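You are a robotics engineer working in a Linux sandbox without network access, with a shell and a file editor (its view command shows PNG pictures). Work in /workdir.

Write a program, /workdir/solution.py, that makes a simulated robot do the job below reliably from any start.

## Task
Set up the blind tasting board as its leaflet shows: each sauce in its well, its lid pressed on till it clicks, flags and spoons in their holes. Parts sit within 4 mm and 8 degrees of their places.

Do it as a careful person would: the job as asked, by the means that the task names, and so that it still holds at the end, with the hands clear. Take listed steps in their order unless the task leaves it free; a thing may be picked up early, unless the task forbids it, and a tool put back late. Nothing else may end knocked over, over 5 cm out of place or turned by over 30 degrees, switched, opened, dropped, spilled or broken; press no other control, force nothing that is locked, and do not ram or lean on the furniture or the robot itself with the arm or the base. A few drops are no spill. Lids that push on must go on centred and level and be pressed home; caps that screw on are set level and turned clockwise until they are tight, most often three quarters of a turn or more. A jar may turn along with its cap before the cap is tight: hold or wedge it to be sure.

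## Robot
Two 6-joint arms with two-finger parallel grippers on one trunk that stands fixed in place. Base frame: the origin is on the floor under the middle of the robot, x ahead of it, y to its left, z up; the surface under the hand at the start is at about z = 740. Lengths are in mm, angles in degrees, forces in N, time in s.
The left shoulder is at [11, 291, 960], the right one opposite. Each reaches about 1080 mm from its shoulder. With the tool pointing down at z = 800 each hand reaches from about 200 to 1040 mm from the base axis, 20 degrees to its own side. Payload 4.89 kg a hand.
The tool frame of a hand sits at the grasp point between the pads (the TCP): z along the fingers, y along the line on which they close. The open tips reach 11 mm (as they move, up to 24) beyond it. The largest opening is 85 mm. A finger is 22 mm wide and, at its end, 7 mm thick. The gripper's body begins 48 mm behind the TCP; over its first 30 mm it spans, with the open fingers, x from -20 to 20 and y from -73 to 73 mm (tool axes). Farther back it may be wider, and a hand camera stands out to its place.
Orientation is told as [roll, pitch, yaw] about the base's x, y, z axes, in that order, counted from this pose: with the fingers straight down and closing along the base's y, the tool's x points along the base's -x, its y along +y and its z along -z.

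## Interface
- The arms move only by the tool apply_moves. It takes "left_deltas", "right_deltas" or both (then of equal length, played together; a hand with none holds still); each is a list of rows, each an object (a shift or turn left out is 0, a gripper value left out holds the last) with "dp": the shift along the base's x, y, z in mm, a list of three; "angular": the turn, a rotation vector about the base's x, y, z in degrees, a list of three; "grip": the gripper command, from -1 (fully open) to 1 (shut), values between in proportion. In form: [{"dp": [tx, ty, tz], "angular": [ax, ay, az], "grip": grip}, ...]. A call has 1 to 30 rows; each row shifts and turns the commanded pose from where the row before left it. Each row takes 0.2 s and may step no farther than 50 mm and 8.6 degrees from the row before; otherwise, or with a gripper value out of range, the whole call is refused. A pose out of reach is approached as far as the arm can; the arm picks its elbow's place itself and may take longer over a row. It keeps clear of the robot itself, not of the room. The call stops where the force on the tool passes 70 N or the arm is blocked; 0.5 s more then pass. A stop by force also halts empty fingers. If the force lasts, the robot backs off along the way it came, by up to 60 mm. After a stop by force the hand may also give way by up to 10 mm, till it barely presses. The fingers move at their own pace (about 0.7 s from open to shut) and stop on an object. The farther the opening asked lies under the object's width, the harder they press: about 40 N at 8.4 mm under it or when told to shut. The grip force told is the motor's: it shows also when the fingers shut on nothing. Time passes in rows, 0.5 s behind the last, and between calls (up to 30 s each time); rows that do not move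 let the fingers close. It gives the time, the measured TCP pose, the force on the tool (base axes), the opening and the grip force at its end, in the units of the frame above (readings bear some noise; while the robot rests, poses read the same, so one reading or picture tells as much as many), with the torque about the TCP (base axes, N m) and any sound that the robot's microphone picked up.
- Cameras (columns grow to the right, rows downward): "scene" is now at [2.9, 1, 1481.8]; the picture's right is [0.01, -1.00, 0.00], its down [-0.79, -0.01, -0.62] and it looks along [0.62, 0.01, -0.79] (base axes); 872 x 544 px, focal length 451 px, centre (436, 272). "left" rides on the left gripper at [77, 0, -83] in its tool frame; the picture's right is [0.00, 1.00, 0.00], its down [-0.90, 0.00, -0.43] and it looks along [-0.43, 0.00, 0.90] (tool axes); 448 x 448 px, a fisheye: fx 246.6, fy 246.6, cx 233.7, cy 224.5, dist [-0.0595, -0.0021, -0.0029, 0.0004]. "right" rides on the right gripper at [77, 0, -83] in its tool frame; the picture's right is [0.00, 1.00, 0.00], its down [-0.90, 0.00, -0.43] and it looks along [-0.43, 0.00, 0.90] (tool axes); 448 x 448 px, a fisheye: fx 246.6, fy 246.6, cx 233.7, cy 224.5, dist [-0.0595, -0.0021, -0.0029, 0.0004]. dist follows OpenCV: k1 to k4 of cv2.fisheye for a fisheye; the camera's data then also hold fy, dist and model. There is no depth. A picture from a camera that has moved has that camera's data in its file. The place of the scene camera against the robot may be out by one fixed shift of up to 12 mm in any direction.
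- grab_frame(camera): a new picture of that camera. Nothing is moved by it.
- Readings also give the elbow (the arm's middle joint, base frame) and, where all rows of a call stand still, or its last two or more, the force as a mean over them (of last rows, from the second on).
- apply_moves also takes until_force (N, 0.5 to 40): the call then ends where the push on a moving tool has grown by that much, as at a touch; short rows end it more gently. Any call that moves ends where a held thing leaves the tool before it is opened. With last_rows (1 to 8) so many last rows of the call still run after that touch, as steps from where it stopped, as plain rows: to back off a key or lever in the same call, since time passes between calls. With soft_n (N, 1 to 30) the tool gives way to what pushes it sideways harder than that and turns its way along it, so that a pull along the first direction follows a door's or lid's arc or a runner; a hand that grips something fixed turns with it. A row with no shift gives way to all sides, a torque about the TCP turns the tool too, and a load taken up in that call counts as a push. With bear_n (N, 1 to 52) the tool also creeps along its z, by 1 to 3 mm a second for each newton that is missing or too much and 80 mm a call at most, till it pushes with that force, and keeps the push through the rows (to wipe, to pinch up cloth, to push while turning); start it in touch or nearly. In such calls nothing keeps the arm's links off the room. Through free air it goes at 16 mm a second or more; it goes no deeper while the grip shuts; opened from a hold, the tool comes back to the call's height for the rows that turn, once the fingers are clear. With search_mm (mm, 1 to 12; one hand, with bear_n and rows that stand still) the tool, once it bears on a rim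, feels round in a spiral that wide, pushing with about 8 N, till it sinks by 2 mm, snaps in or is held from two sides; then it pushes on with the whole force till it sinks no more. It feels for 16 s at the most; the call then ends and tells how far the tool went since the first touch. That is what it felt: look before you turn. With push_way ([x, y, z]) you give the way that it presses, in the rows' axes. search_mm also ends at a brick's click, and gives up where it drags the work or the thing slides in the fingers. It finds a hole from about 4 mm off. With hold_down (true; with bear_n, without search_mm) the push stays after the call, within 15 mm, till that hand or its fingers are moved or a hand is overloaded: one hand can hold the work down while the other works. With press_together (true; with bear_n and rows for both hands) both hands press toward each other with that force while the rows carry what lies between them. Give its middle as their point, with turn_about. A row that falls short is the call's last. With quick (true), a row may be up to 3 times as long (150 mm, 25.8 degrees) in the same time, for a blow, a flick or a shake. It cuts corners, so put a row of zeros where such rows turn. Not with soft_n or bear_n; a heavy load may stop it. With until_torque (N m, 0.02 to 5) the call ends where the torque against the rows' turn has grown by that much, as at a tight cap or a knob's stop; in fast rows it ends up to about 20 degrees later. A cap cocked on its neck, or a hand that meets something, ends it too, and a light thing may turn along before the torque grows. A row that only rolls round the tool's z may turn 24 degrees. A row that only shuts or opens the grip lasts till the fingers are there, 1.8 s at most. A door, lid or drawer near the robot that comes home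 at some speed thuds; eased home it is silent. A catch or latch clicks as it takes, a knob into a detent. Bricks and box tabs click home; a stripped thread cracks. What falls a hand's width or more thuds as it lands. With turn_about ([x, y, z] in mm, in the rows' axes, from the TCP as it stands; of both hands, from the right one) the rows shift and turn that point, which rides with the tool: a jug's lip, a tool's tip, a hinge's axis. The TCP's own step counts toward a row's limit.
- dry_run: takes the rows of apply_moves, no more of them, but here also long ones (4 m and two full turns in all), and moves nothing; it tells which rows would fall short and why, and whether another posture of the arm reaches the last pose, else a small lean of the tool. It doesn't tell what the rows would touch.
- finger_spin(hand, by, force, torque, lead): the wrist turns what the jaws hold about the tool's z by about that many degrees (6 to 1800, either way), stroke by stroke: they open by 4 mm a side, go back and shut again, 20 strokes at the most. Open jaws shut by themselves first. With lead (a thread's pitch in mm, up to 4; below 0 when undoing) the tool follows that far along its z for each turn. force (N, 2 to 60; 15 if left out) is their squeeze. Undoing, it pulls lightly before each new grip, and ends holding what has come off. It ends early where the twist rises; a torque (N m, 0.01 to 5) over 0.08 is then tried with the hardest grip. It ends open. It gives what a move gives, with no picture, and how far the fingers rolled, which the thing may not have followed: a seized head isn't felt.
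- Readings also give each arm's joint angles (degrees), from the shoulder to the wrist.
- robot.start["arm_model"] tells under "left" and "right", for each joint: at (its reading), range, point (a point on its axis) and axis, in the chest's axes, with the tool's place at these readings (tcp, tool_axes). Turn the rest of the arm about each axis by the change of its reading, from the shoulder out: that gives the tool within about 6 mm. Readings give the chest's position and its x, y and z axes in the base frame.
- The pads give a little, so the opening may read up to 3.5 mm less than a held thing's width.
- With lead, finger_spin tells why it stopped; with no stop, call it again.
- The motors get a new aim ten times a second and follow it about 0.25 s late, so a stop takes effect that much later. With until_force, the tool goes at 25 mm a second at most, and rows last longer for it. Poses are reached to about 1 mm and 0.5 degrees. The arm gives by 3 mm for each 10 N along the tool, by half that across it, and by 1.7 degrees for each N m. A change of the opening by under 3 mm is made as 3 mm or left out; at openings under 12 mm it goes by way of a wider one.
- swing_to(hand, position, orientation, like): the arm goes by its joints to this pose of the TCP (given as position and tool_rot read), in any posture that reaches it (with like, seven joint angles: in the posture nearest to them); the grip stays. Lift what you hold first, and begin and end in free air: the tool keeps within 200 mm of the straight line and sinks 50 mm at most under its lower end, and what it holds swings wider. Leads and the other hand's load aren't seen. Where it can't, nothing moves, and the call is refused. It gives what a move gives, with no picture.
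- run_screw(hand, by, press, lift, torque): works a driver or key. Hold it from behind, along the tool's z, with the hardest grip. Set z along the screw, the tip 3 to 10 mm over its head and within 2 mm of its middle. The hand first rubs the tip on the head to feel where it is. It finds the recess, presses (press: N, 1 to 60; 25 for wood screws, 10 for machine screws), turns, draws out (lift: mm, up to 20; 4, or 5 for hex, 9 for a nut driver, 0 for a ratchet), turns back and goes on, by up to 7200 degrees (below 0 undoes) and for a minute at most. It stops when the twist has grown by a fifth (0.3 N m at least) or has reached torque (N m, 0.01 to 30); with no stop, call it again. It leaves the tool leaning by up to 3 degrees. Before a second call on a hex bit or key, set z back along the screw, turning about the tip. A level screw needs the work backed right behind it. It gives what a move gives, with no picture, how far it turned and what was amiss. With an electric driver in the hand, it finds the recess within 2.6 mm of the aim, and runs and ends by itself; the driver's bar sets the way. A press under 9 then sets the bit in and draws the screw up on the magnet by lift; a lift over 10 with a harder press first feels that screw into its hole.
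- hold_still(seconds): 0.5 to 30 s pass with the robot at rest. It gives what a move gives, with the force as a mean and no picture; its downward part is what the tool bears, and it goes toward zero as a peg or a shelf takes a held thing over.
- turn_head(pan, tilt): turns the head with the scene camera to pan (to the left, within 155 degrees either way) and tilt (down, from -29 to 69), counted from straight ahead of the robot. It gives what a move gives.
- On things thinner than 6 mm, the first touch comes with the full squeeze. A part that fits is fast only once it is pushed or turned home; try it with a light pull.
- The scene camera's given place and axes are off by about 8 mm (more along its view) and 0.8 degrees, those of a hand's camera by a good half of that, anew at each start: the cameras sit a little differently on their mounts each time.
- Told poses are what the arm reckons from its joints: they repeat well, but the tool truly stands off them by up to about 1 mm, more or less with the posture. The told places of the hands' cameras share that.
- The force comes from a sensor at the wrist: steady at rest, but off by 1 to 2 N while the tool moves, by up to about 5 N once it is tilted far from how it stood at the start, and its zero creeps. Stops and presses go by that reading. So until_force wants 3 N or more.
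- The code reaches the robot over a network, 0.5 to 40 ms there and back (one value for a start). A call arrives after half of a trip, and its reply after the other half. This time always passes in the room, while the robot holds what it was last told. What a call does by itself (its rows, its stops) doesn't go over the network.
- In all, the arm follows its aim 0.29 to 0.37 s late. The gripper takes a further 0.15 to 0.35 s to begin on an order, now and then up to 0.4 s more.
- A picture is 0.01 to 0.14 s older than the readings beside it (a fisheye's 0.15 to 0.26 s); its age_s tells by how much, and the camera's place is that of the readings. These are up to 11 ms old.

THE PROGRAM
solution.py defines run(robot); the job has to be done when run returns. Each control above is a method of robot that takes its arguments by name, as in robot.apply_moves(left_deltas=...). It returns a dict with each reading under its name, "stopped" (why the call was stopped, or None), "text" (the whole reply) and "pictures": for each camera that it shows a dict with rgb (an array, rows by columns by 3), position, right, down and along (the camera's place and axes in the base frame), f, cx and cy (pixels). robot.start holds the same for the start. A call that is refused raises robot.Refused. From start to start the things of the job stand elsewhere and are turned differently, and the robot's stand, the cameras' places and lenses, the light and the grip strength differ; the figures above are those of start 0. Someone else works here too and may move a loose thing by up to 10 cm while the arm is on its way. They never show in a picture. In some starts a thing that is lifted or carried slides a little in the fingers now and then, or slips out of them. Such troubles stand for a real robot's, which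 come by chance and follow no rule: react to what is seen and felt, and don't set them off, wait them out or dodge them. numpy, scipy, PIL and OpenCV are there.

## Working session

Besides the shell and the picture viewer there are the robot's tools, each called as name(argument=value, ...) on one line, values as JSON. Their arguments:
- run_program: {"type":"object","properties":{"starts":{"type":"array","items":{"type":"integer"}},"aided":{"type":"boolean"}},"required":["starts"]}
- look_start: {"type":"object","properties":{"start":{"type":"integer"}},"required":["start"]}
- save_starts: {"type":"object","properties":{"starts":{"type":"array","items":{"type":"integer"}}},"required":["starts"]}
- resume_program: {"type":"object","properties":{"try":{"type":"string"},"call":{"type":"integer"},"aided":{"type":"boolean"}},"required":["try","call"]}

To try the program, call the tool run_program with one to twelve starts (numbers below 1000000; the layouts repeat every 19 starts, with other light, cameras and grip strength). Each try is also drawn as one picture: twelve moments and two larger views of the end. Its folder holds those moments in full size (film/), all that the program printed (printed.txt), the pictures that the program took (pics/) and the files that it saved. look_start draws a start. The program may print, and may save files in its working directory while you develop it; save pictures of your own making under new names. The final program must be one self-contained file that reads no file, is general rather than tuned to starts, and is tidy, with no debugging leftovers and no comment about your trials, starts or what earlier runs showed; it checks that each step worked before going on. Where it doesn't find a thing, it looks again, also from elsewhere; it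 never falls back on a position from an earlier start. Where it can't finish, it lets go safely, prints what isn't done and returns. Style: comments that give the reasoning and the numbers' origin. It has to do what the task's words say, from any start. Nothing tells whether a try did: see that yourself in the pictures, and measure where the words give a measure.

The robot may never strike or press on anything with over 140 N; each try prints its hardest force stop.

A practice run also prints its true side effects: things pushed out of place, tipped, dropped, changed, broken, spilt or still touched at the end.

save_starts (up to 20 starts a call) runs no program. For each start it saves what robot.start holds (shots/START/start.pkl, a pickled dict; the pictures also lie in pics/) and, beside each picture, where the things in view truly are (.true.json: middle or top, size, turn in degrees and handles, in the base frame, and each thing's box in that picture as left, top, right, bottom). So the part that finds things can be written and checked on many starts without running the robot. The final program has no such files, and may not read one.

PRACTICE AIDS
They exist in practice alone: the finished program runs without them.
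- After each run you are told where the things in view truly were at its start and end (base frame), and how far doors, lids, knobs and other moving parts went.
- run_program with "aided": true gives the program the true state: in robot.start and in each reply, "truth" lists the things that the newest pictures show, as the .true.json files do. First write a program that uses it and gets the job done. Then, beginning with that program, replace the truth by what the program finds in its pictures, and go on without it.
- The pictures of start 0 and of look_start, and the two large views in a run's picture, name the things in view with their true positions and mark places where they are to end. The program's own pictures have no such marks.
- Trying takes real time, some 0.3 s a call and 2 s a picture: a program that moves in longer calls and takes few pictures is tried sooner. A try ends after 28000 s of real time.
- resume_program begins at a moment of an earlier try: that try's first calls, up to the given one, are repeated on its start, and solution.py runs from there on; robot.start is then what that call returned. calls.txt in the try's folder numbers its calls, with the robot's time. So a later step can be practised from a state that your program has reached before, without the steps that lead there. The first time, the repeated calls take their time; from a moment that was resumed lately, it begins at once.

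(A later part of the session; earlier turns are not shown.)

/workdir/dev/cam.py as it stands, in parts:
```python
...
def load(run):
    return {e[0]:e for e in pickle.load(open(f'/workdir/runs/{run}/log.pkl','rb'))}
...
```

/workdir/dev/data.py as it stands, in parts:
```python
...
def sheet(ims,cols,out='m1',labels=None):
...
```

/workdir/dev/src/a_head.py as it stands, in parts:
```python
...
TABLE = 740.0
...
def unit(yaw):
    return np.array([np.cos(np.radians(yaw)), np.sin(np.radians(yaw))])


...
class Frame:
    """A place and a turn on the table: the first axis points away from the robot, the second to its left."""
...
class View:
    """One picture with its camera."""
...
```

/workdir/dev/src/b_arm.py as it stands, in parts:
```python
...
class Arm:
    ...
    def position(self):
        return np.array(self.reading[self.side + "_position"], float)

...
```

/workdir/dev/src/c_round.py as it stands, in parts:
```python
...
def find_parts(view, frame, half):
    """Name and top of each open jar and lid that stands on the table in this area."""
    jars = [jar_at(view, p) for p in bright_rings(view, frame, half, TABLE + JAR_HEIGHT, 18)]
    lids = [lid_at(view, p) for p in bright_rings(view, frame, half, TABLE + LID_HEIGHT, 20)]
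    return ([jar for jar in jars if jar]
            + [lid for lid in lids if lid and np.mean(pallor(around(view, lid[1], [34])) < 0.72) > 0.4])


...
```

```bash
cd /workdir; cat dev/src/e_job.py dev/src/x_hook.py
```

```text
WELL_FLOOR, HOLE_FLOOR, RACK_FLOOR = BOARD_TOP - 12, BOARD_TOP - 20, RACK_TOP - 20
LID_ON_JAR = WELL_FLOOR + 45.5
TALLEST = HOLE_FLOOR + 108
HOVER = TABLE + 190
LOOKOUT = TABLE + 260
LOOKOUTS = [(170, -90), (170, -280), (10, -280), (10, -30), (170, 30), (170, 230), (10, 230),
            (90, -380), (90, -180), (-60, -160), (-60, 110), (90, 130), (90, 330)]


class Round:
    def __init__(self, height, width, pinch_height, pinch_depth, squeeze):
        self.height, self.width, self.squeeze = height, width, squeeze
        self.pinch_height, self.pinch_depth = pinch_height, pinch_depth

    def tcp(self, xy, yaw, lean, floor=TABLE):
        pinch = at_height(xy, floor + self.pinch_height + 9 * np.sin(np.radians(lean)))
        return pinch + turned(yaw, lean).apply([0, 0, self.pinch_depth])


JAR = Round(JAR_HEIGHT, 41.5, 25.5, 12, 36)
LID = Round(LID_HEIGHT, 45.5, 7.0, 17, 39)


def gripper_underside(gap):
    """Points under the fingers, knuckles, body and camera, from the TCP, with the hand at yaw 0."""
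    half = gap / 2
    slabs = [(-13, 13, half, half + 15, -20), (-22, 22, half + 15, half + 33, 13), (-22, 22, half + 33, 75, 55),
             (-98, -60, 0, 19, 82), (22, 60, 0, 30, 85)]
    return np.array([(x, side * y, z) for x0, x1, y0, y1, z in slabs for side in (-1, 1)
                     for x in np.arange(x0 + 2, x1, 4) for y in np.arange(y0 + 2, y1, 4)])


class Job:
    def __init__(self, robot):
        self.robot = robot
        self.arms = [Arm(robot, "right"), Arm(robot, "left")]
        self.arm = None
        self.board = self.rack = None
        self.loose = []
        self.seated = {}
        self.slots = {}
        self.blocked = []

    def use(self, arm):
        for other in self.arms:
            if other is not arm:
                other.park()
        self.arm = arm
        if not arm.calibrated:
            self.calibrate(arm)
        return arm

    def arm_for(self, source, *targets):
        def effort(arm):
            far = max(arm.distance(p) for p in (source, *targets))
            return arm.distance(source) + 10 * max(far - FAR_REACH + 30, 0) - 120 * (arm is self.arm)
        return self.use(min(self.arms, key=effort))

    def view_from(self, xy, z, yaw):
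        arm = self.arm
        arm.travel([*arm.within_reach(xy), z], turned(yaw), max(z, min(arm.position[2], LOOKOUT)))
        return arm.look()

    def find_board(self):
        picture = self.robot.start["pictures"]["scene"]
        for pan, tilt in ((0, 52), (25, 52), (-25, 52), (0, 40), (0, 65), (None, None)):
            self.board = find_board(View(picture), (550, 0), (350, 450), range(-40, 41, 2))
            if self.board or pan is None:
                break
            for arm in self.arms:
                arm.park()
            self.robot.turn_head(pan=pan, tilt=tilt)
            picture = self.robot.grab_frame(camera="scene")["pictures"]["scene"]
        if not self.board:
            raise Setback("the board is not to be seen")

    def calibrate(self, arm):
        arm.grip(85)
        side = np.sign(arm.pivot[1])
        poses = [(20, -30, LOOKOUT, 0), (20, 100 * side - 30, 900, 0), (0, -30, 900, 90 * side),
                 (20, -100 * side - 30, 900, 0), (0, -30, 900, -90 * side)]
        views = [self.view_from(self.board.world(p[:2]), p[2], self.board.yaw + p[3]) for p in poses]
        board = find_board(views[0], self.board.xy, (110, 110), self.board.yaw + np.arange(-20, 21, 2)) or self.board
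        fit = fit_mount([v.picture for v in views], board, arm.mount)
        if not fit:
            self.board = board
            raise Setback("the hand camera does not show the board well")
        arm.mount, self.board = fit
        arm.white = np.median([stripe_white(View(v.picture, arm.mount), self.board) for v in views], 0)
        arm.calibrated = True
        note("calibrated", arm.side, arm.mount, self.board.xy, self.board.yaw, arm.white)
        self.note_parts(View(views[0].picture, arm.mount, arm.white))

    def sight_board(self, view):
        """Brings the board's pose up to date; True if it stands about where it stood."""
        board = fit_board(view, self.board)
        if board is None:
            for z in (None, LOOKOUT):
                if z:
                    view = self.view_from(self.board.world((20, -30)), z, self.board.yaw)
                rough = find_board(view, self.board.xy, (120, 120), self.board.yaw + np.arange(-30, 31, 2))
                board = rough and fit_board(view, align_board(view, rough, 10))
                if board:
                    break
            else:
                raise Setback("the board is not to be seen")
            self.board = board
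            note("board found anew", board.xy, board.yaw)
            return False
        self.board = board
        return True

    def note_parts(self, view):
        height = view.position[2] - TABLE
        frame = Frame(*view.position[:2] + 0.1 * height * unit(self.board.yaw), self.board.yaw)
        parts = find_parts(view, frame, (0.65 * height, 0.85 * height))
        parts = [(name, top) for name, top in parts if name not in self.seated]
        for name, top in parts:
            self.loose = [(n, t) for n, t in self.loose
                          if np.linalg.norm(t[:2] - top[:2]) > 30 and (n != name or n == "lid")] + [(name, top)]
        return parts

    def lookouts(self, near):
        for ab in sorted(LOOKOUTS, key=lambda ab: np.linalg.norm(self.board.world(ab) - [60, 0] - near[:2])):
            xy = self.board.world(ab)
            self.arm_for(xy).grip(85)
            yield self.view_from(xy, LOOKOUT, self.board.yaw)

    def whereabouts(self, name, near):
        def known():
            return [top for n, top in self.loose if n == name]

        if not known():
            for view in self.lookouts(near):
                self.note_parts(view)
                if known():
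                    break
            else:
                raise Setback("it is not to be seen")
        return min(known(), key=lambda top: np.linalg.norm(top[:2] - near[:2]))

    def find_rack(self):
        near = self.rack.xy if self.rack else self.board.world((150, -30))
        for view in self.lookouts(near):
            self.note_parts(view)
            rack = find_rack(view, Frame(*near, self.board.yaw), (130, 170))
            rack = rack and fit_rack(view, rack)
            if rack:
                self.rack = rack
                note("rack", rack.xy, rack.yaw)
                return
        raise Setback("the rack is not to be seen")

    def height_at(self, xy, margin):
        """How high the known things stand within margin of these points."""
        z = np.full(len(xy), TABLE)
        on_board = box(self.board.local(xy), BOARD_FRONT, BOARD_BACK, BOARD_RIGHT, BOARD_LEFT, margin)
        z[on_board] = BOARD_TOP
        tops = [top for _, top in self.loose] + [at_height(self.board.world(ab), LID_ON_JAR) for ab in self.seated.values()]
        for top in tops:
            close = np.linalg.norm(xy - top[:2], axis=1) < 23 + margin
            z[close] = np.maximum(z[close], top[2])
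        if self.rack:
            ab = self.rack.local(xy)
            z[box(ab, -21, 21, -172, 172, margin)] = RACK_TOP
            z[box(ab, -7, 7, -172, 172, margin)] = TALLEST
        return z

    def choose_grip(self, view, top, kind):
        """The yaw and lean at which the hand keeps best clear of what stands round the part."""
        arm, things = self.arm, clutter(view, top[:2])
        underside, choices = gripper_underside(kind.width + 17), []
        for lean in (0, 15, 25):
            for yaw in range(-90, 91, 10):
                points = kind.tcp(top[:2], yaw, lean) + turned(yaw, lean).apply(underside)
                cells = np.round((points[:, :2] - top[:2]) / 2 + 65).astype(int).clip(0, 130)
                cost = things[cells[:, 0], cells[:, 1]] @ np.exp((TABLE - points[:, 2]) / 50)
                cost += 20 * np.sum(self.height_at(points[:, :2], 4) > np.maximum(points[:, 2] - 4, TABLE))
                cost += 50 * sum(np.linalg.norm(xy - top[:2]) < 15 and abs(y - yaw) < 25 for xy, y in self.blocked)
                wrist = kind.tcp(top[:2], yaw, lean) + turned(yaw, lean).apply([0, 0, 240])
                if arm.distance(wrist) > 275:
                    choices.append((cost + abs(yaw) / 30 + 2 * lean, yaw, lean))
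        for cost, yaw, lean in sorted(choices):
            tcp = kind.tcp(top[:2], yaw, lean)
            if arm.can_reach([at_height(tcp[:2], HOVER), tcp + [0, 0, 70], tcp], turned(yaw, lean)):
                note("grip", yaw, lean, "cost", cost)
                return yaw, lean
        raise Setback("it is out of reach")

    def pick_round(self, name, kind, target):
        """Takes a jar or a lid off the table. Gives the middle of its top in the hand's axes, and the hand's lean."""
        def seen_at(top):
            found = (lid_at if kind is LID else jar_at)(arm.look(), top)
            if not found or found[0] != name or np.linalg.norm(found[1] - top) > 4:
                self.last_seen = top
                raise Setback("it is no longer where it was")
            return found[1]

        top = self.whereabouts(name, self.last_seen if self.last_seen is not None else target)
        arm = self.arm_for(top, target)
        arm.grip(kind.width + 17)
        view = self.view_from(top, HOVER, self.board.yaw)
        self.loose = [(n, t) for n, t in self.loose if t is not top]
        self.last_seen = top
        there = [t for n, t in self.note_parts(view) if n == name and np.linalg.norm(t - top) < 15]
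        if not there:
            raise Setback("it is no longer where it was")
        top = there[0]
        self.loose = [(n, t) for n, t in self.loose if t is not top]
        yaw, lean = self.choose_grip(view, top, kind)
        arm.move(at_height(kind.tcp(top[:2], yaw, lean)[:2], HOVER), turned(yaw, lean))
        arm.move([*arm.position[:2], TALLEST + 35])
        top = seen_at(top)
        tcp = kind.tcp(top[:2], yaw, lean)
        arm.centre(np.zeros(3), tcp, 0.8)
        if not arm.lower(tcp[2], step=6) and arm.position[2] > tcp[2] + 2:
            self.blocked.append((top[:2], yaw))
            raise Setback("the hand touched something beside it")
        before = seen_at(top)
        arm.take(kind.squeeze, kind.width)
        view = arm.look()
        held, radius, seen = fit_lid(view, before) if kind is LID else fit_mouth(view, before, name)
        self.home = arm.position, arm.turn
        note("picked", name, top, "before", before - top, "held", held - top, radius, seen, "offset", arm.offset(held), arm.gap)
        return arm.offset(held), lean

    def carry(self, top, depth, ab, lean):
        """Brings a jar or lid, whose foot is depth under its top, over a place on the board."""
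        arm = self.arm
        for _ in range(3):
            turn = turned(self.board.yaw, lean)
            hover = at_height(self.board.world(ab), LID_ON_JAR + 16 + depth) - turn.apply(top)
            way = np.linspace(arm.position[:2], hover[:2], 40)
            height = hover[2] + max(self.height_at(way, 60).max() - LID_ON_JAR, 0)
            arm.rise(arm.position[2] + 20, step=8)
            arm.travel(hover, turn, height)
            view = arm.look()
            if self.sight_board(view):
                return view
        raise Setback("the board does not stay put")

    def feel_for_hole(self, floor):
        arm = self.arm
        start = arm.position
        arm.play([{}] * 3, bear_n=8, search_mm=5)
        note("searched", arm.position - start, arm.reading["stopped"], arm.reading[arm.side + "_force"])
        if arm.position[2] > floor + 1.5:
            arm.lower(floor - 3, step=2, force=5)

    def seat_jar(self, sauce):
        well = WELLS[sauce]
        top, lean = self.pick_round(sauce, JAR, self.board.world(well))
        arm = self.arm
        view = self.carry(top, JAR_HEIGHT, well, lean)
        held, radius, seen = fit_mouth(view, arm.point(top), sauce)
        note("over the well", "slide", held - arm.point(top), radius, seen, "board", self.board.xy, self.board.yaw)
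        home = WELL_FLOOR + JAR_HEIGHT - arm.turn.apply(top)[2]
        arm.centre(top, self.board.world(well), 1.0)
        arm.lower(home + 17, step=6)
        arm.centre(top, self.board.world(well))
        arm.lower(home - 3, step=2)
        note("lowered", arm.position[2] - home, "aim", arm.point(top)[:2] - self.board.world(well))
        if arm.position[2] > home + 5:
            self.feel_for_hole(home)
        if arm.position[2] > home + 5:
            raise Setback("it does not go into its well")
        arm.let_go(JAR.width + 13)
        arm.rise(TABLE + 150)
        view = arm.look()
        self.sight_board(view)
        found = jar_at(view, at_height(self.board.world(well), WELL_FLOOR + JAR_HEIGHT))
        note("seated", found and (found[0], self.board.local(found[1]) - well))
        if not found or found[0] != sauce or np.linalg.norm(self.board.local(found[1]) - well) > 3:
            raise Setback("it is not seen in its well")
        self.seated[sauce] = self.board.local(found[1])

    def cap_jar(self, sauce):
        if sauce not in self.seated:
            raise Setback("its jar is not in its well")
        ab = self.seated[sauce]
        top, lean = self.pick_round("lid", LID, self.board.world(ab))
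        arm = self.arm
        view = self.carry(top, LID_HEIGHT, ab, lean)
        held, radius, seen = fit_lid(view, arm.point(top))
        note("over the jar", "slide", held - arm.point(top), radius, seen, "board", self.board.xy, self.board.yaw)
        home = LID_ON_JAR - arm.turn.apply(top)[2]
        arm.centre(top, self.board.world(ab), 1.0)
        arm.lower(home + 12, step=6)
        arm.centre(top, self.board.world(ab))
        arm.clicked = False
        arm.lower(home - 3, step=1.5)
        note("lowered", arm.position[2] - home, "aim", arm.point(top)[:2] - self.board.world(ab), arm.clicked)
        arm.let_go(LID.width + 12)
        if not arm.clicked:
            self.press_lid(ab)
        arm.rise(TABLE + 150)
        view = arm.look()
        self.sight_board(view)
        found = lid_at(view, at_height(self.board.world(ab), LID_ON_JAR))
        note("capped", arm.clicked, found and self.board.local(found[1]) - ab)
        if not arm.clicked or not found:
            raise Setback("the lid did not click home")

    def press_lid(self, ab):
        arm = self.arm
        above = at_height(self.board.world(ab), LID_ON_JAR + 24 + 10)
        arm.rise(above[2] + 5)
        arm.move(above, turned(self.board.yaw))
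        arm.grip(0)
        idle = arm.lift_force
        arm.lower(above[2] - 14, step=1.5)
        note("press from", arm.position[2] - 24 - LID_ON_JAR)
        for _ in range(12):
            if arm.clicked or arm.lift_force - idle > 48:
                break
            arm.play([{"dp": [0, 0, -1.25]}] * 2)
            note("   press", arm.position[2] - 24 - LID_ON_JAR, arm.lift_force - idle, arm.reading.get("heard"))
        arm.go(arm.position + [0, 0, 30], step=15)

    def read_rack(self):
        """Looks at the rack from the front: where it stands and which slot holds what."""
        for back in (-25, -5, None):
            self.arm_for(self.rack.xy).grip(85)
            if back is None:
                self.find_rack()
            view = self.view_from(self.rack.world((back or -25, 0)), TABLE + 210, self.rack.yaw)
            rack = fit_rack(view, self.rack)
            if rack:
                break
        else:
            raise Setback("the rack is not seen well")
        self.rack = rack
        if not self.slots:
            seen = [plate_colour(view, rack, slot, RACK_FLOOR) for slot in RACK_SLOTS]
            names = [*FLAG_COLOURS, "back spoon", "front spoon"]
            cost = np.array([[colour_distance(c, FLAG_COLOURS.get(n, NO_FLAG)) for c in seen] for n in names])
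            order = linear_sum_assignment(cost)[1]
            self.slots = {name: RACK_SLOTS[k] for name, k in zip(names, order)}
            note("slots", order, cost[range(8), order], np.round(seen).tolist())
        note("rack", rack.xy, rack.yaw)

    def stand_stick(self, name, hole, grip_height):
        if not self.slots:
            self.read_rack()
        slot = self.slots[name]
        arm = self.arm_for(self.rack.world(slot), self.board.world(hole))
        side = -90 * np.sign(arm.pivot[1])
        arm.grip(24)
        arm.travel(at_height(self.rack.world(slot), TALLEST + 45), turned(self.rack.yaw + side), HOVER)
        rack = fit_rack(arm.look(), self.rack)
        if not rack or np.linalg.norm(rack.world(slot) - self.rack.world(slot)) > 4:
            self.read_rack()
            raise Setback("the rack is no longer where it was")
        note("over the slot", name, self.rack.local(rack.world(slot)) - slot, rack.yaw - self.rack.yaw)
        self.rack = rack
        arm.centre(np.array([0, 0, -70.0]), rack.world(slot), 0.6)
        if not arm.lower(RACK_FLOOR + grip_height, step=6):
            raise Setback("the hand touched something beside it")
        arm.take(0, 4.8)
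        taken_at, taken_turn = arm.position, arm.turn
        self.home = taken_at, taken_turn
        arm.rise(taken_at[2] + 30, step=6)
        height = TALLEST + 12 + grip_height
        arm.rise(height)
        shift = hole_offset(arm.look(), Frame(*rack.world(slot), rack.yaw), RACK_TOP)
        foot = at_height(rack.world(slot if shift is None else slot + shift), RACK_FLOOR)
        tip = taken_turn.inv().apply(foot - taken_at)
        note("picked", name, "hole", shift, "tip", tip, arm.gap)
        tip[1] = 0
        for _ in range(3):
            arm.travel(at_height(self.board.world(hole), height), turned(self.board.yaw + side), height)
            if self.sight_board(arm.look()):
                break
        home = HOLE_FLOOR - arm.turn.apply(tip)[2]
        arm.centre(tip, self.board.world(hole), 1.0)
        arm.lower(home + 27, step=6)
        board = fit_board(arm.look(), self.board)
        note("over the hole", self.board.xy, self.board.yaw, board and board.world(hole) - self.board.world(hole))
        self.board = board or self.board
        arm.centre(tip, self.board.world(hole))
        arm.lower(home - 3, step=1.5)
        note("lowered", arm.position[2] - home, "aim", arm.point(tip)[:2] - self.board.world(hole))
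        if arm.position[2] > home + 4:
            self.feel_for_hole(home)
        note("inserted", arm.position[2] - home, "in tool axes", arm.offset(at_height(self.board.world(hole), HOLE_FLOOR)) - tip)
        if arm.position[2] > home + 4:
            raise Setback("it does not go into its hole")
        arm.let_go(20)
        arm.rise(TALLEST + 45)

    def recover(self):
        arm = self.arm
        if arm.held_width:
            arm.rise(HOVER + 30)
            arm.travel(self.home[0] + [0, 0, 40], self.home[1], HOVER + 30)
            arm.lower(self.home[0][2] - 2)
            arm.let_go(arm.gap + 14)
        arm.go([*arm.position[:2], max(HOVER, arm.position[2])])

    def attempt(self, step, *args):
        self.last_seen = None
        for _ in range(5):
            try:
                step(*args)
                return None
            except Setback as setback:
                reason = str(setback)
                note("SETBACK", step.__name__, args, reason, self.arm and self.arm.reading["stopped"])
                if self.arm:
                    self.recover()
        return reason


def run(robot):
    job = Job(robot)
    steps = [(f"the {s} jar", job.seat_jar, s) for s in WELLS]
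    steps += [(f"the lid of the {s} jar", job.cap_jar, s) for s in WELLS]
    steps += [(f"the {c} flag", job.stand_stick, c, hole, 85) for c, hole in FLAG_HOLES.items()]
    steps += [(f"the {n}", job.stand_stick, n, hole, 102) for n, hole in zip(("back spoon", "front spoon"), SPOON_HOLES)]
    reason = job.attempt(job.find_board) or job.attempt(job.find_rack)
    if reason:
        print("Nothing is done:", reason)
        steps = []
    for name, *step in steps:
        reason = job.attempt(*step)
        if reason:
            print(f"Not done: {name}: {reason}")
    for arm in job.arms:
        arm.park()


import pickle, sys, traceback
_LOG, _NOTES, _N = [], open('notes.txt', 'w'), [0]
np.set_printoptions(precision=2, suppress=True, linewidth=250)
def note(*a):
    print(f'[{_N[0]}]', *[round(float(x), 2) if isinstance(x, (float, np.floating)) else x for x in a], file=_NOTES, flush=True)
_look, _run = Arm.look, run
class _Proxy:
    def __init__(s, r): s._r = r; s.start = r.start; s.Refused = r.Refused; s.truth = None
    def __getattr__(s, k):
        f = getattr(s._r, k)
        def g(**kw):
            _N[0] += 1; r = f(**kw)
            if k == 'grab_frame': s.truth = r.get('truth')
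            st = r.get('stopped')
            if st and 'as much as was asked' not in st: note('STOP', st[:200])
            if r.get('heard') and 'snap' not in str(r.get('heard')): note('HEARD', r['heard'])
            return r
        return g
def _spy(self):
    v = _look(self); fr = sys._getframe(1)
    _LOG.append(dict(n=_N[0], tag=fr.f_code.co_name + '<' + fr.f_back.f_code.co_name, pic=v.picture, mount=self.mount.copy(), white=self.white.copy(), side=self.side,
                     pos=self.position, rot=self.turn.as_rotvec(degrees=True), gap=self.gap, truth=self.robot.truth))
    return v
Arm.look = _spy
def run(robot):
    p = _Proxy(robot)
    try:
        _run(p)
        for cam in ('scene',):
            _LOG.append(dict(n=_N[0], tag='end', pic=robot.grab_frame(camera=cam)['pictures'][cam], side=cam))
    except Exception:
        note(traceback.format_exc()); raise
    finally:
        pickle.dump(_LOG, open('log.pkl', 'wb'))
```

```bash
cd /workdir; cat runs/011_start0/notes.txt; ls runs/011_start0 runs/011_start0/film; cat dev/data.py dev/data2.py
```

```text
[18] calibrated right [ 0.71  0.49  5.02  0.11 -0.54  0.51] [551.93  38.27] -0.05 [198.85 194.28 190.76]
[23] rack [693.43 -18.97] -4.21
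[29] grip -50 0 cost 3.74
[40] picked ketchup [ 422.43 -244.95  781.  ] before [ 0.47 -0.28  0.  ] held [ 0.17 -0.57  0.  ] 16.97 0.96 offset [0.43 0.16 2.6 ] 41.7
[45] over the well slide [0.29 0.32 0.  ] 16.91 0.92 board [552.01  38.4 ] -0.03
[47] lowered 0.1 aim [ 0.56 -0.03]
[51] seated ('ketchup', array([0.62, 0.3 ]))
[57] grip -10 0 cost 9.9
[67] picked mustard [774.4  -53.39 781.  ] before [ 0.94 -0.22  0.  ] held [0.97 0.18 0.  ] 17.18 1.0 offset [0.15 0.52 4.  ] 41.7
[73] over the well slide [-0.31 -0.13  0.  ] 17.19 0.98 board [551.87  38.23] -0.02
[79] lowered 0.1 aim [0.48 0.4 ]
[83] seated ('mustard', array([-0.39,  0.13]))
[89] grip 50 0 cost 2.18
[99] picked barbecue [ 427.18 -156.33  781.  ] before [-0.16  0.41  0.  ] held [-0.16  0.36  0.  ] 16.97 0.9 offset [0.73 0.6  3.8 ] 41.7
[104] over the well slide [-0.12 -0.31  0.  ] 16.98 1.0 board [552.04  38.23] -0.02
[106] lowered 0.49 aim [-0.03 -0.32]
[110] seated ('barbecue', array([-0.52, -0.5 ]))
[116] grip 0 0 cost 1.25
[126] picked mayonnaise [ 615.75 -266.85  781.  ] before [-0.85  0.55  0.  ] held [-0.65  0.65  0.  ] 16.0 0.81 offset [-0.49  0.82  3.6 ] 41.1
[129] STOP stopped in row 7 (right hand): the held thing left the tool; the commanded pose is now the measured one
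[129] SETBACK seat_jar ('mayonnaise',) it slipped out of the fingers stopped in row 7 (right hand): the held thing left the tool; the commanded pose is now the measured one
[182] calibrated left [ 1.01 -1.63 -2.07  0.1  -0.13 -0.13] [552.04  37.92] -0.02 [180.87 179.31 175.07]
[203] SETBACK seat_jar ('mayonnaise',) it is not to be seen None
[260] SETBACK seat_jar ('mayonnaise',) it is not to be seen None
[306] SETBACK seat_jar ('mayonnaise',) it is no longer where it was None
[368] SETBACK seat_jar ('mayonnaise',) it is not to be seen None
[377] grip 0 0 cost 1.09
[387] picked burger sauce [ 492.59 -256.85  781.  ] before [0.51 0.01 0.  ] held [0.45 0.25 0.  ] 17.08 0.9 offset [-0.26  0.3   3.5 ] 42.0
[392] over the well slide [-0.02  0.23  0.  ] 17.16 0.9 board [551.95  38.27] -0.03
[397] lowered -0.0 aim [0.07 0.2 ]
[401] seated ('burger sauce', array([-0.16,  0.46]))
[407] grip 0 0 cost 0.3
[417] picked relish [ 763.42 -265.56  781.  ] before [0.69 0.16 0.  ] held [0.68 0.8  0.  ] 17.2 0.94 offset [0.19 0.35 3.8 ] 42.0
[423] over the well slide [0.16 0.49 0.  ] 17.18 1.0 board [552.01  38.1 ] -0.05
[430] lowered 0.0 aim [ 0.41 -0.3 ]
[434] seated ('relish', array([ 0.06, -0.41]))
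[439] SETBACK cap_jar ('ketchup',) it is no longer where it was None
[444] SETBACK cap_jar ('ketchup',) it is no longer where it was None
[453] grip -30 0 cost 8.65
[463] picked lid [777.41 149.99 752.  ] before [ 0.2  -0.28  0.  ] held [ 0.15 -0.22  0.  ] 22.7 1.0 offset [  0.48  -0.11 -13.1 ] 45.6
[469] over the jar slide [0.39 0.45 0.  ] 22.74 0.98 board [552.09  38.16] -0.0
[472] lowered 5.0 aim [-0.11 -0.65] False
[477] press from 1.3
[478]    press 1.1 4.4 None
[479]    press 0.9 9.9 None
[480]    press 0.6 13.9 None
[481]    press 0.5 18.6 None
[482]    press -0.4 20.9 snap
[486] capped True [-0.74  0.48]
[492] grip 50 0 cost 3.9
[503] picked lid [408.98 -64.42 752.  ] before [ 0.04 -0.23  0.  ] held [-0.07 -0.17  0.  ] 22.66 1.0 offset [ -0.25   0.4  -12.5 ] 45.6
[508] over the jar slide [ 0.59 -0.43  0.  ] 22.75 0.96 board [552.13  38.17] 0.02
[515] lowered 0.9 aim [-0.23  0.21] False
[520] press from 1.4
[521]    press 1.2 4.6 None
[522]    press 1.0 9.1 None
[523]    press -0.4 14.5 snap
[527] capped True [-0.21 -0.09]
[533] grip -30 0 cost 1.82
[543] picked lid [439.74 212.63 752.  ] before [ 0.2  -0.17  0.  ] held [ 0.16 -0.35  0.  ] 22.71 0.98 offset [  0.05   0.11 -11.5 ] 45.3
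[548] over the jar slide [-0.3   0.29  0.  ] 22.81 0.96 board [552.02  38.15] 0.03
[555] lowered 1.0 aim [-0.51  0.06] False
[560] press from 1.1
[561]    press 1.0 4.2 None
[562]    press 0.7 11.2 None
[563]    press 0.7 15.4 None
[564]    press 0.6 20.0 None
[565]    press -0.8 22.9 snap
[569] capped True [-0.51 -0.22]
[569] SETBACK cap_jar ('mayonnaise',) its jar is not in its well None
[570] SETBACK cap_jar ('mayonnaise',) its jar is not in its well None
[571] SETBACK cap_jar ('mayonnaise',) its jar is not in its well None
[572] SETBACK cap_jar ('mayonnaise',) its jar is not in its well None
[573] SETBACK cap_jar ('mayonnaise',) its jar is not in its well None
[579] grip 0 0 cost 0.52
[589] picked lid [546.46 292.98 752.  ] before [-0.11  0.1   0.  ] held [-0.13  0.31  0.  ] 22.86 0.96 offset [ -0.33   0.07 -11.2 ] 45.3
[594] over the jar slide [3.65 0.17 0.  ] 23.66 0.69 board [552.26  38.23] -0.06
[602] lowered -3.2 aim [-0.39 -0.03] False
[607] press from 1.3
[608]    press 1.1 4.8 None
[609]    press 1.0 9.2 None
[610]    press -0.3 14.1 snap
[614] capped True [-0.27  0.09]
[620] grip 30 0 cost 1.82
[627] SETBACK cap_jar ('relish',) it is no longer where it was None
[633] grip 30 0 cost 1.6
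[640] SETBACK cap_jar ('relish',) it is no longer where it was None
[646] grip 30 0 cost 1.88
[653] SETBACK cap_jar ('relish',) it is no longer where it was None
[659] grip 30 0 cost 1.62
[666] SETBACK cap_jar ('relish',) it is no longer where it was None
[672] grip 30 0 cost 1.87
[679] SETBACK cap_jar ('relish',) it is no longer where it was None
[685] slots [5 0 3 2 4 1 7 6] [0.1  0.08 0.05 0.18 0.12 0.21 0.07 0.11] [[53.0, 64.0, 97.0], [86.0, 66.0, 81.0], [46.0, 87.0, 84.0], [113.0, 59.0, 74.0], [40.0, 35.0, 32.0], [94.0, 89.0, 84.0], [81.0, 65.0, 50.0], [100.0, 80.0, 60.0]]
[685] rack [693.8 -18.8] -4.33
[690] over the slot white [0.1  0.01] 0.01
[696] picked white hole [-0.26  0.18] tip [ -0.01  -0.07 -85.5 ] 4.8
[703] over the hole [551.93  38.08] -0.06 [ 0.16 -0.17]
[706] lowered 0.5 aim [0.35 0.49]
[706] inserted 0.5 in tool axes [ 0.49 -0.35 -0.5 ]
[714] over the slot blue [-0.28 -0.46] 0.02
[724] picked blue hole [0.01 0.4 ] tip [  0.21  -0.41 -85.8 ] 4.8
[730] over the hole [552.03  38.44] -0.05 [ 0.01 -0.46]
[733] lowered 0.0 aim [ 0.05 -0.46]
[733] inserted 0.0 in tool axes [-0.46 -0.05 -0.  ]
[741] over the slot pink [0.06 0.43] 0.04
[747] picked pink hole [-0.06  0.09] tip [  0.08   0.11 -84.5 ] 4.8
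[753] over the hole [551.57  38.23] -0.04 [ 0.21 -0.36]
[754] lowered 0.2 aim [ 0.24 -0.27]
[754] inserted 0.2 in tool axes [-0.27 -0.24 -0.2 ]
[762] over the slot teal [0.18 0.41] -0.0
[768] picked teal hole [-0.37 -0.46] tip [ -0.28  -0.51 -84.6 ] 4.8
[774] over the hole [551.87  38.45] -0.03 [ 0.1  -0.81]
[776] lowered 7.9 aim [-0.17  0.61]
[777] searched [ 1.3  3.1 -8.3] None [-1.5, -0.7, 6.9]
[777] inserted -0.4 in tool axes [ 2.96 -0.28  0.4 ]
[786] over the slot black [-0.05 -0.17] 0.02
[792] picked black hole [-0.15 -0.05] tip [  0.35  -0.34 -84.3 ] 4.8
[800] over the hole [551.83  38.25] -0.05 [ 0.23 -0.48]
[806] lowered -0.0 aim [-0.63  0.75]
[806] inserted -0.0 in tool axes [0.75 0.63 0.  ]
[814] over the slot purple [-0.31  0.19] -0.06
[820] picked purple hole [ 0.06 -0.31] tip [  0.4    0.23 -84.1 ] 4.8
[826] over the hole [551.64  38.07] -0.04 [ 0.22 -0.41]
[827] lowered 19.4 aim [ 0.07 -0.18]
[828] STOP stopped in row 3 (left hand): it sank and bears again, or is held from two sides; the commanded pose is now the measured one
[828] searched [ -0.3   0.2 -19.3] stopped in row 3 (left hand): it sank and bears again, or is held from two sides; the commanded pose is now the measured one [1.0, -0.8, -0.1]
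[828] inserted 0.1 in tool axes [ 0.9   0.09 -0.09]
[837] over the slot back spoon [0.47 0.08] 0.0
[844] picked back spoon hole [ 0.53 -0.48] tip [  -0.17   -0.79 -100.9 ] 4.5
[850] over the hole [551.99  38.23] -0.01 [-0.25 -0.32]
[853] lowered -0.2 aim [-0.32 -0.09]
[853] inserted -0.2 in tool axes [ 0.1  -0.31  0.2 ]
[861] over the slot front spoon [ 0.08 -0.08] 0.06
[868] picked front spoon hole [ 0.33 -0.25] tip [  -0.41    0.04 -101.9 ] 4.5
[874] over the hole [552.23  38.1 ] -0.03 None
[880] lowered 19.7 aim [0.3  0.49]
[881] STOP stopped in row 3 (right hand): it sank and bears again, or is held from two sides; the commanded pose is now the measured one
[881] searched [  0.    0.3 -19.7] stopped in row 3 (right hand): it sank and bears again, or is held from two sides; the commanded pose is now the measured one [-0.6, 0.2, 1.1]
[881] inserted 0.0 in tool axes [-0.44 -0.24 -0.01]
runs/011_start0:
calls.txt
film
film.png
log.pkl
notes.txt
pics
printed.txt
solution.py

runs/011_start0/film:
00_0s.png
01_38s.png
02_87s.png
03_125s.png
04_175s.png
05_278s.png
06_385s.png
07_586s.png
08_688s.png
09_806s.png
10_1002s.png
11_1096s.png
import pickle,glob,cv2,numpy as np
np.set_printoptions(precision=2,suppress=True,linewidth=200)
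def logs(pat='010_start*'):
    return {int(f.split('start')[1].split('/')[0]):pickle.load(open(f,'rb')) for f in sorted(glob.glob(f'/workdir/runs/{pat}/log.pkl'))}
def sheet(ims,cols,out='m1',labels=None):
    h=max(i.shape[0] for i in ims); w=max(i.shape[1] for i in ims); rows=(len(ims)+cols-1)//cols
    M=np.zeros((rows*h,cols*w,3),np.uint8)
    for k,i in enumerate(ims):
        i=np.clip(i,0,255).astype(np.uint8)
        if i.ndim==2: i=np.dstack([i]*3)
        i=np.ascontiguousarray(i)
        if labels: cv2.putText(i,str(labels[k]),(3,12),0,0.4,(255,255,0),1)
        M[k//cols*h:k//cols*h+i.shape[0],k%cols*w:k%cols*w+i.shape[1]]=i
    cv2.imwrite(f'/workdir/dev/{out}.png',M[...,::-1])
import sys; sys.path.insert(0,'/workdir/dev/src')
def truth(log):
    return list({(t['name'],tuple(t['centre'])):t for v in log.values() if isinstance(v,dict) for t in v['truth']}.values())
from data import *
exec(''.join(open('/workdir/dev/src/'+f).read() for f in ('a_head.py','b_arm.py','c_round.py','d_rack.py')))
def views(log):
    b=Frame(*log['board']); W={}
    for side in ('left','right'):
        W[side]=np.mean([stripe_white(View(log[f'{side}_cal{k}']['pic'],log[side+'_mount']),b) for k in range(1,4)],0)
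    return b,{n:View(e['pic'],log[e['side']+'_mount'],W[e['side']]) for n,e in log.items() if isinstance(e,dict) and e['side']!='scene'}
def true_rack(log):
    S=sorted([t for t in truth(log) if 'spoon' in t['name']],key=lambda t:t['centre'][1]); yaw=S[0]['yaw']+90
    m=np.mean([t['centre'][:2] for t in S],0); return Frame(*(m+132*unit(yaw+90)),yaw)
```

```bash
cd /workdir; sed -n 105,150p runs/011_start0/calls.txt | cut -c1-260; cat runs/011_start0/printed.txt
```

```text
105 127.8 s apply_moves
106 130.5 s apply_moves
107 131.7 s apply_moves
108 132.9 s apply_moves
109 133.7 s apply_moves
110 133.7 s grab_frame
111 135.2 s apply_moves
112 136.2 s apply_moves
113 139.2 s apply_moves
114 140.0 s apply_moves
115 140.0 s grab_frame
116 140.5 s dry_run
117 141.3 s apply_moves
118 142.3 s apply_moves
119 143.1 s apply_moves
120 143.1 s grab_frame
121 148.3 s apply_moves
122 149.1 s apply_moves
123 149.1 s grab_frame
124 150.3 s apply_moves
125 151.1 s apply_moves
126 151.1 s grab_frame
127 152.3 s apply_moves
128 153.3 s apply_moves
129 155.2 s apply_moves
130 156.4 s apply_moves
131 158.2 s apply_moves
132 159.4 s apply_moves
133 161.6 s apply_moves
134 162.4 s apply_moves
135 162.4 s grab_frame
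136 163.8 s apply_moves
137 165.3 s apply_moves
138 166.1 s apply_moves
139 166.1 s grab_frame
140 167.6 s apply_moves
141 169.0 s apply_moves
142 169.8 s apply_moves
143 169.8 s grab_frame
144 171.1 s apply_moves
145 173.3 s apply_moves
146 175.0 s apply_moves
147 175.0 s grab_frame
148 176.5 s apply_moves
149 177.9 s apply_moves
150 178.7 s apply_moves
Not done: the mayonnaise jar: it is not to be seen
Not done: the lid of the mayonnaise jar: its jar is not in its well
Not done: the lid of the relish jar: it is no longer where it was
```

```bash
cd /workdir/dev; cat > lv.py <<'E'
"""lv.py RUN n0 n1 [cols]: sheet of logged pictures"""
import sys; from data import *
L=pickle.load(open(glob.glob(f'/workdir/runs/{sys.argv[1]}*/log.pkl')[0],'rb'))
ns=[tuple(map(int,a.split('-'))) if '-' in a else (int(a),int(a)) for a in sys.argv[2].split(',')]
E=[e for e in L if any(a<=e['n']<=b for a,b in ns) and e['tag']!='end']
print([(e['n'],e['tag'],e['side'],e['pos'].round().tolist()) for e in E])
sheet([e['pic']['rgb'] for e in E],int(sys.argv[3]) if len(sys.argv)>3 else 4,labels=[f"{e['n']} {e['tag']}" for e in E])
E
python lv.py 011 123-135,594,620-627 4
```

```text
[(123, 'seen_at<pick_round', 'right', [616.0, -267.0, 777.0]), (126, 'pick_round<seat_jar', 'right', [616.0, -267.0, 777.0]), (135, 'view_from<lookouts', 'right', [722.0, -241.0, 1000.0]), (594, 'carry<cap_jar', 'left', [520.0, 38.0, 838.0]), (624, 'seen_at<pick_round', 'left', [716.0, 255.0, 889.0]), (627, 'seen_at<pick_round', 'left', [716.0, 254.0, 765.0])]
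```

View /workdir/dev/m1.png

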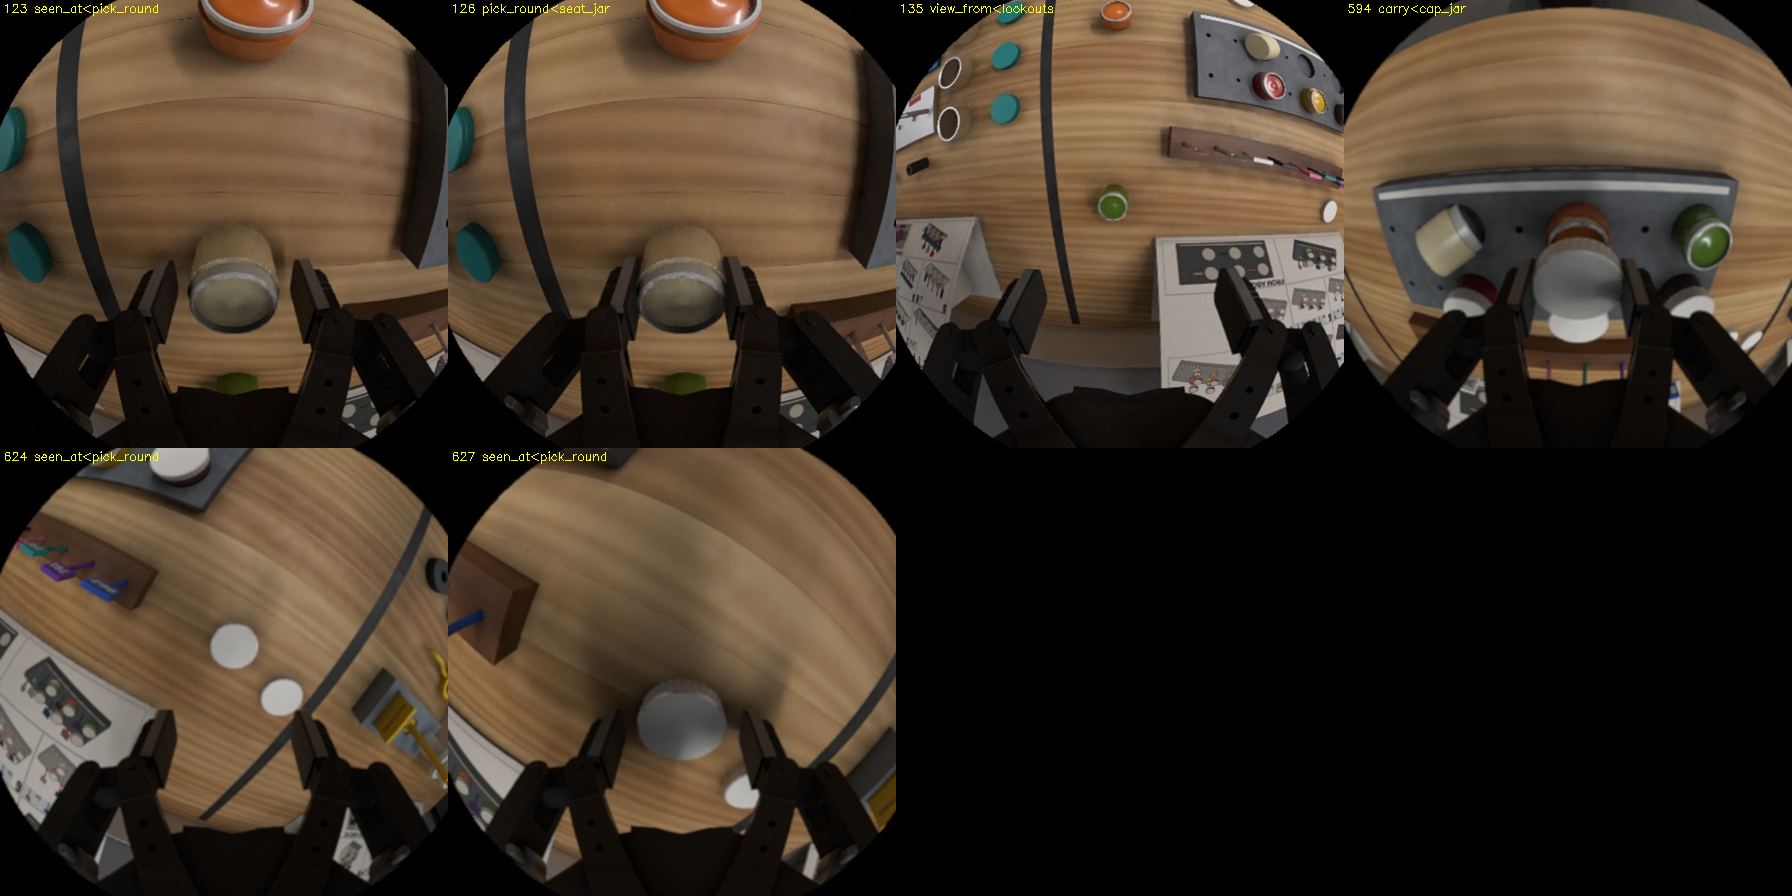

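```bash
cd /workdir/dev; python lv.py 011 296-306,436-453,472-486 4; python - <<'E'
from data import *
exec(''.join(open('/workdir/dev/src/'+f).read() for f in ('a_head.py','b_arm.py','c_round.py','d_rack.py')))
L=pickle.load(open('/workdir/runs/011_start0/log.pkl','rb'))
for e in L:
    if 'view_from' in e['tag'] and 18<e['n']<455:
        v=View(e['pic'],e['mount'],e['white']); h=v.position[2]-TABLE
        P=find_parts(v,Frame(*v.position[:2]+0.1*h*unit(0),0),(0.65*h,0.85*h))
        print(e['n'],e['side'],e['pos'].round(),[(n[:4],t[:2].round().astype(int).tolist()) for n,t in P if n in('lid','mayonnaise')])
E
```

```text
[(301, 'view_from<lookouts', 'left', [642.0, 168.0, 1000.0]), (306, 'view_from<pick_round', 'left', [529.0, -53.0, 931.0]), (439, 'view_from<pick_round', 'right', [596.0, -4.0, 930.0]), (444, 'view_from<pick_round', 'right', [598.0, 97.0, 930.0]), (452, 'view_from<pick_round', 'left', [778.0, 150.0, 930.0]), (486, 'cap_jar<attempt', 'left', [585.0, -54.0, 890.0])]
23 right [ 720.  -49. 1000.] [('lid', [777, 150])]
28 right [ 423. -244.  930.] [('lid', [409, -65])]
56 right [774. -54. 930.] [('mayo', [616, -266]), ('lid', [778, 150])]
88 right [ 427. -157.  929.] [('lid', [409, -65])]
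115 right [ 617. -266.  930.] [('mayo', [616, -267]), ('lid', [409, -65])]
135 right [ 722. -241. 1000.] []
139 right [ 641. -342. 1000.] [('lid', [410, -65])]
143 right [ 562. -242. 1000.] [('lid', [409, -65])]
147 right [ 642. -142. 1000.] [('lid', [410, -64])]
151 right [ 721.  -51. 1000.] [('lid', [778, 150])]
155 right [ 492. -123. 1000.] [('lid', [409, -65])]
159 right [561.   9. 999.] [('lid', [409, -63]), ('lid', [440, 213]), ('lid', [546, 293]), ('lid', [714, 254])]
163 right [ 721.   68. 1000.] [('lid', [547, 293]), ('lid', [715, 255]), ('lid', [739, 328]), ('lid', [778, 150])]
169 left [572.   8. 999.] [('lid', [412, -64]), ('lid', [443, 212]), ('lid', [550, 293]), ('lid', [718, 254])]
173 left [571. 108. 900.] [('lid', [412, -63]), ('lid', [443, 212]), ('lid', [549, 292])]
176 left [552.   9. 900.] []
179 left [572. -92. 900.] [('lid', [412, -65])]
182 left [552.   9. 900.] [('lid', [441, 209])]
187 left [ 641.  168. 1001.] [('mayo', [529, -53]), ('lid', [409, -64]), ('lid', [440, 213]), ('lid', [546, 293]), ('lid', [715, 254]), ('lid', [739, 327]), ('lid', [777, 149])]
191 left [ 493.  148. 1000.] [('lid', [409, -64]), ('lid', [439, 213]), ('lid', [546, 293])]
195 left [ 722.  268. 1000.] [('lid', [546, 293]), ('lid', [715, 254]), ('lid', [739, 327]), ('lid', [777, 150])]
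199 left [563. 268. 999.] [('lid', [440, 212]), ('lid', [546, 292]), ('lid', [715, 254]), ('lid', [739, 327])]
203 left [ 642.  368. 1000.] [('lid', [440, 213]), ('lid', [546, 293]), ('lid', [715, 254]), ('lid', [739, 327]), ('lid', [776, 150])]
210 right [ 722. -242. 1000.] []
214 right [ 642. -342. 1000.] [('lid', [409, -64])]
218 right [ 562. -243. 1000.] [('lid', [409, -65])]
222 right [ 642. -142. 1000.] [('lid', [409, -64])]
226 right [ 722.  -52. 1000.] [('lid', [596, -5]), ('lid', [778, 150])]
230 right [ 492. -121. 1000.] [('lid', [409, -65])]
234 right [ 563.    8. 1000.] [('lid', [407, -64]), ('lid', [438, 213]), ('lid', [545, 293]), ('lid', [713, 253])]
238 right [ 722.   68. 1000.] [('lid', [547, 293]), ('lid', [715, 254]), ('lid', [739, 328]), ('lid', [777, 150])]
244 left [642. 168. 999.] [('lid', [409, -64]), ('lid', [440, 213]), ('lid', [546, 293]), ('lid', [715, 254]), ('lid', [739, 327]), ('lid', [777, 150])]
248 left [ 492.  148. 1000.] [('lid', [409, -64]), ('lid', [440, 212]), ('lid', [546, 292])]
252 left [ 722.  268. 1000.] [('lid', [546, 293]), ('lid', [715, 254]), ('lid', [739, 328]), ('lid', [777, 150])]
256 left [562. 267. 999.] [('lid', [440, 213]), ('lid', [546, 293]), ('lid', [715, 254]), ('lid', [739, 327])]
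260 left [ 642.  369. 1000.] [('lid', [440, 213]), ('lid', [546, 293]), ('lid', [715, 254]), ('lid', [739, 327]), ('lid', [777, 150])]
267 right [ 723. -242. 1002.] []
271 right [ 642. -342.  999.] [('lid', [410, -65])]
275 right [ 562. -242. 1000.] [('lid', [409, -65])]
279 right [ 642. -142. 1000.] [('lid', [410, -64])]
283 right [ 722.  -52. 1000.] [('lid', [778, 150])]
287 right [ 492. -122.  999.] [('lid', [409, -65])]
291 right [ 562.    8. 1000.] [('lid', [409, -64]), ('lid', [440, 212]), ('lid', [546, 293]), ('lid', [715, 254])]
295 right [ 723.   68. 1000.] [('lid', [547, 293]), ('lid', [715, 254]), ('lid', [739, 327]), ('lid', [777, 150])]
301 left [ 642.  168. 1000.] [('mayo', [529, -53]), ('lid', [409, -64]), ('lid', [440, 213]), ('lid', [546, 293]), ('lid', [715, 254]), ('lid', [739, 327]), ('lid', [777, 150])]
306 left [529. -53. 931.] [('lid', [409, -65])]
312 left [ 562.    8. 1000.] [('lid', [409, -64]), ('lid', [440, 213]), ('lid', [546, 293]), ('lid', [715, 255])]
318 right [ 642. -142.  999.] [('lid', [410, -65])]
322 right [ 492. -123. 1000.] [('lid', [409, -65]), ('lid', [597, 97])]
326 right [ 722.  -52. 1000.] [('lid', [777, 150])]
330 right [ 722.   68. 1000.] [('lid', [547, 293]), ('lid', [715, 254]), ('lid', [739, 328]), ('lid', [778, 150])]
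334 right [ 562. -241. 1000.] [('lid', [409, -64]), ('lid', [593, -131])]
340 left [ 492.  148. 1000.] [('lid', [409, -64]), ('lid', [440, 212]), ('lid', [546, 293])]
344 left [ 642.  168. 1000.] [('lid', [409, -64]), ('lid', [439, 213]), ('lid', [546, 293]), ('lid', [715, 254]), ('lid', [739, 327]), ('lid', [777, 150])]
350 right [ 721. -243. 1000.] []
354 right [ 642. -342. 1000.] [('lid', [409, -65])]
360 left [ 562.  268. 1000.] [('lid', [440, 213]), ('lid', [546, 293]), ('lid', [715, 254]), ('lid', [739, 327])]
364 left [722. 268. 999.] [('lid', [546, 293]), ('lid', [715, 254]), ('lid', [739, 327]), ('lid', [777, 150])]
368 left [ 642.  368. 1001.] [('lid', [440, 213]), ('lid', [546, 293]), ('lid', [715, 254]), ('lid', [739, 327]), ('lid', [777, 150])]
376 right [ 492. -257.  930.] [('lid', [409, -65])]
406 right [ 763. -266.  930.] []
439 right [596.  -4. 930.] [('lid', [409, -64]), ('lid', [440, 213])]
444 right [598.  97. 930.] [('lid', [409, -63]), ('lid', [440, 213]), ('lid', [546, 293]), ('lid', [715, 254])]
452 left [778. 150. 930.] [('lid', [715, 254]), ('lid', [739, 328]), ('lid', [777, 150])]
```

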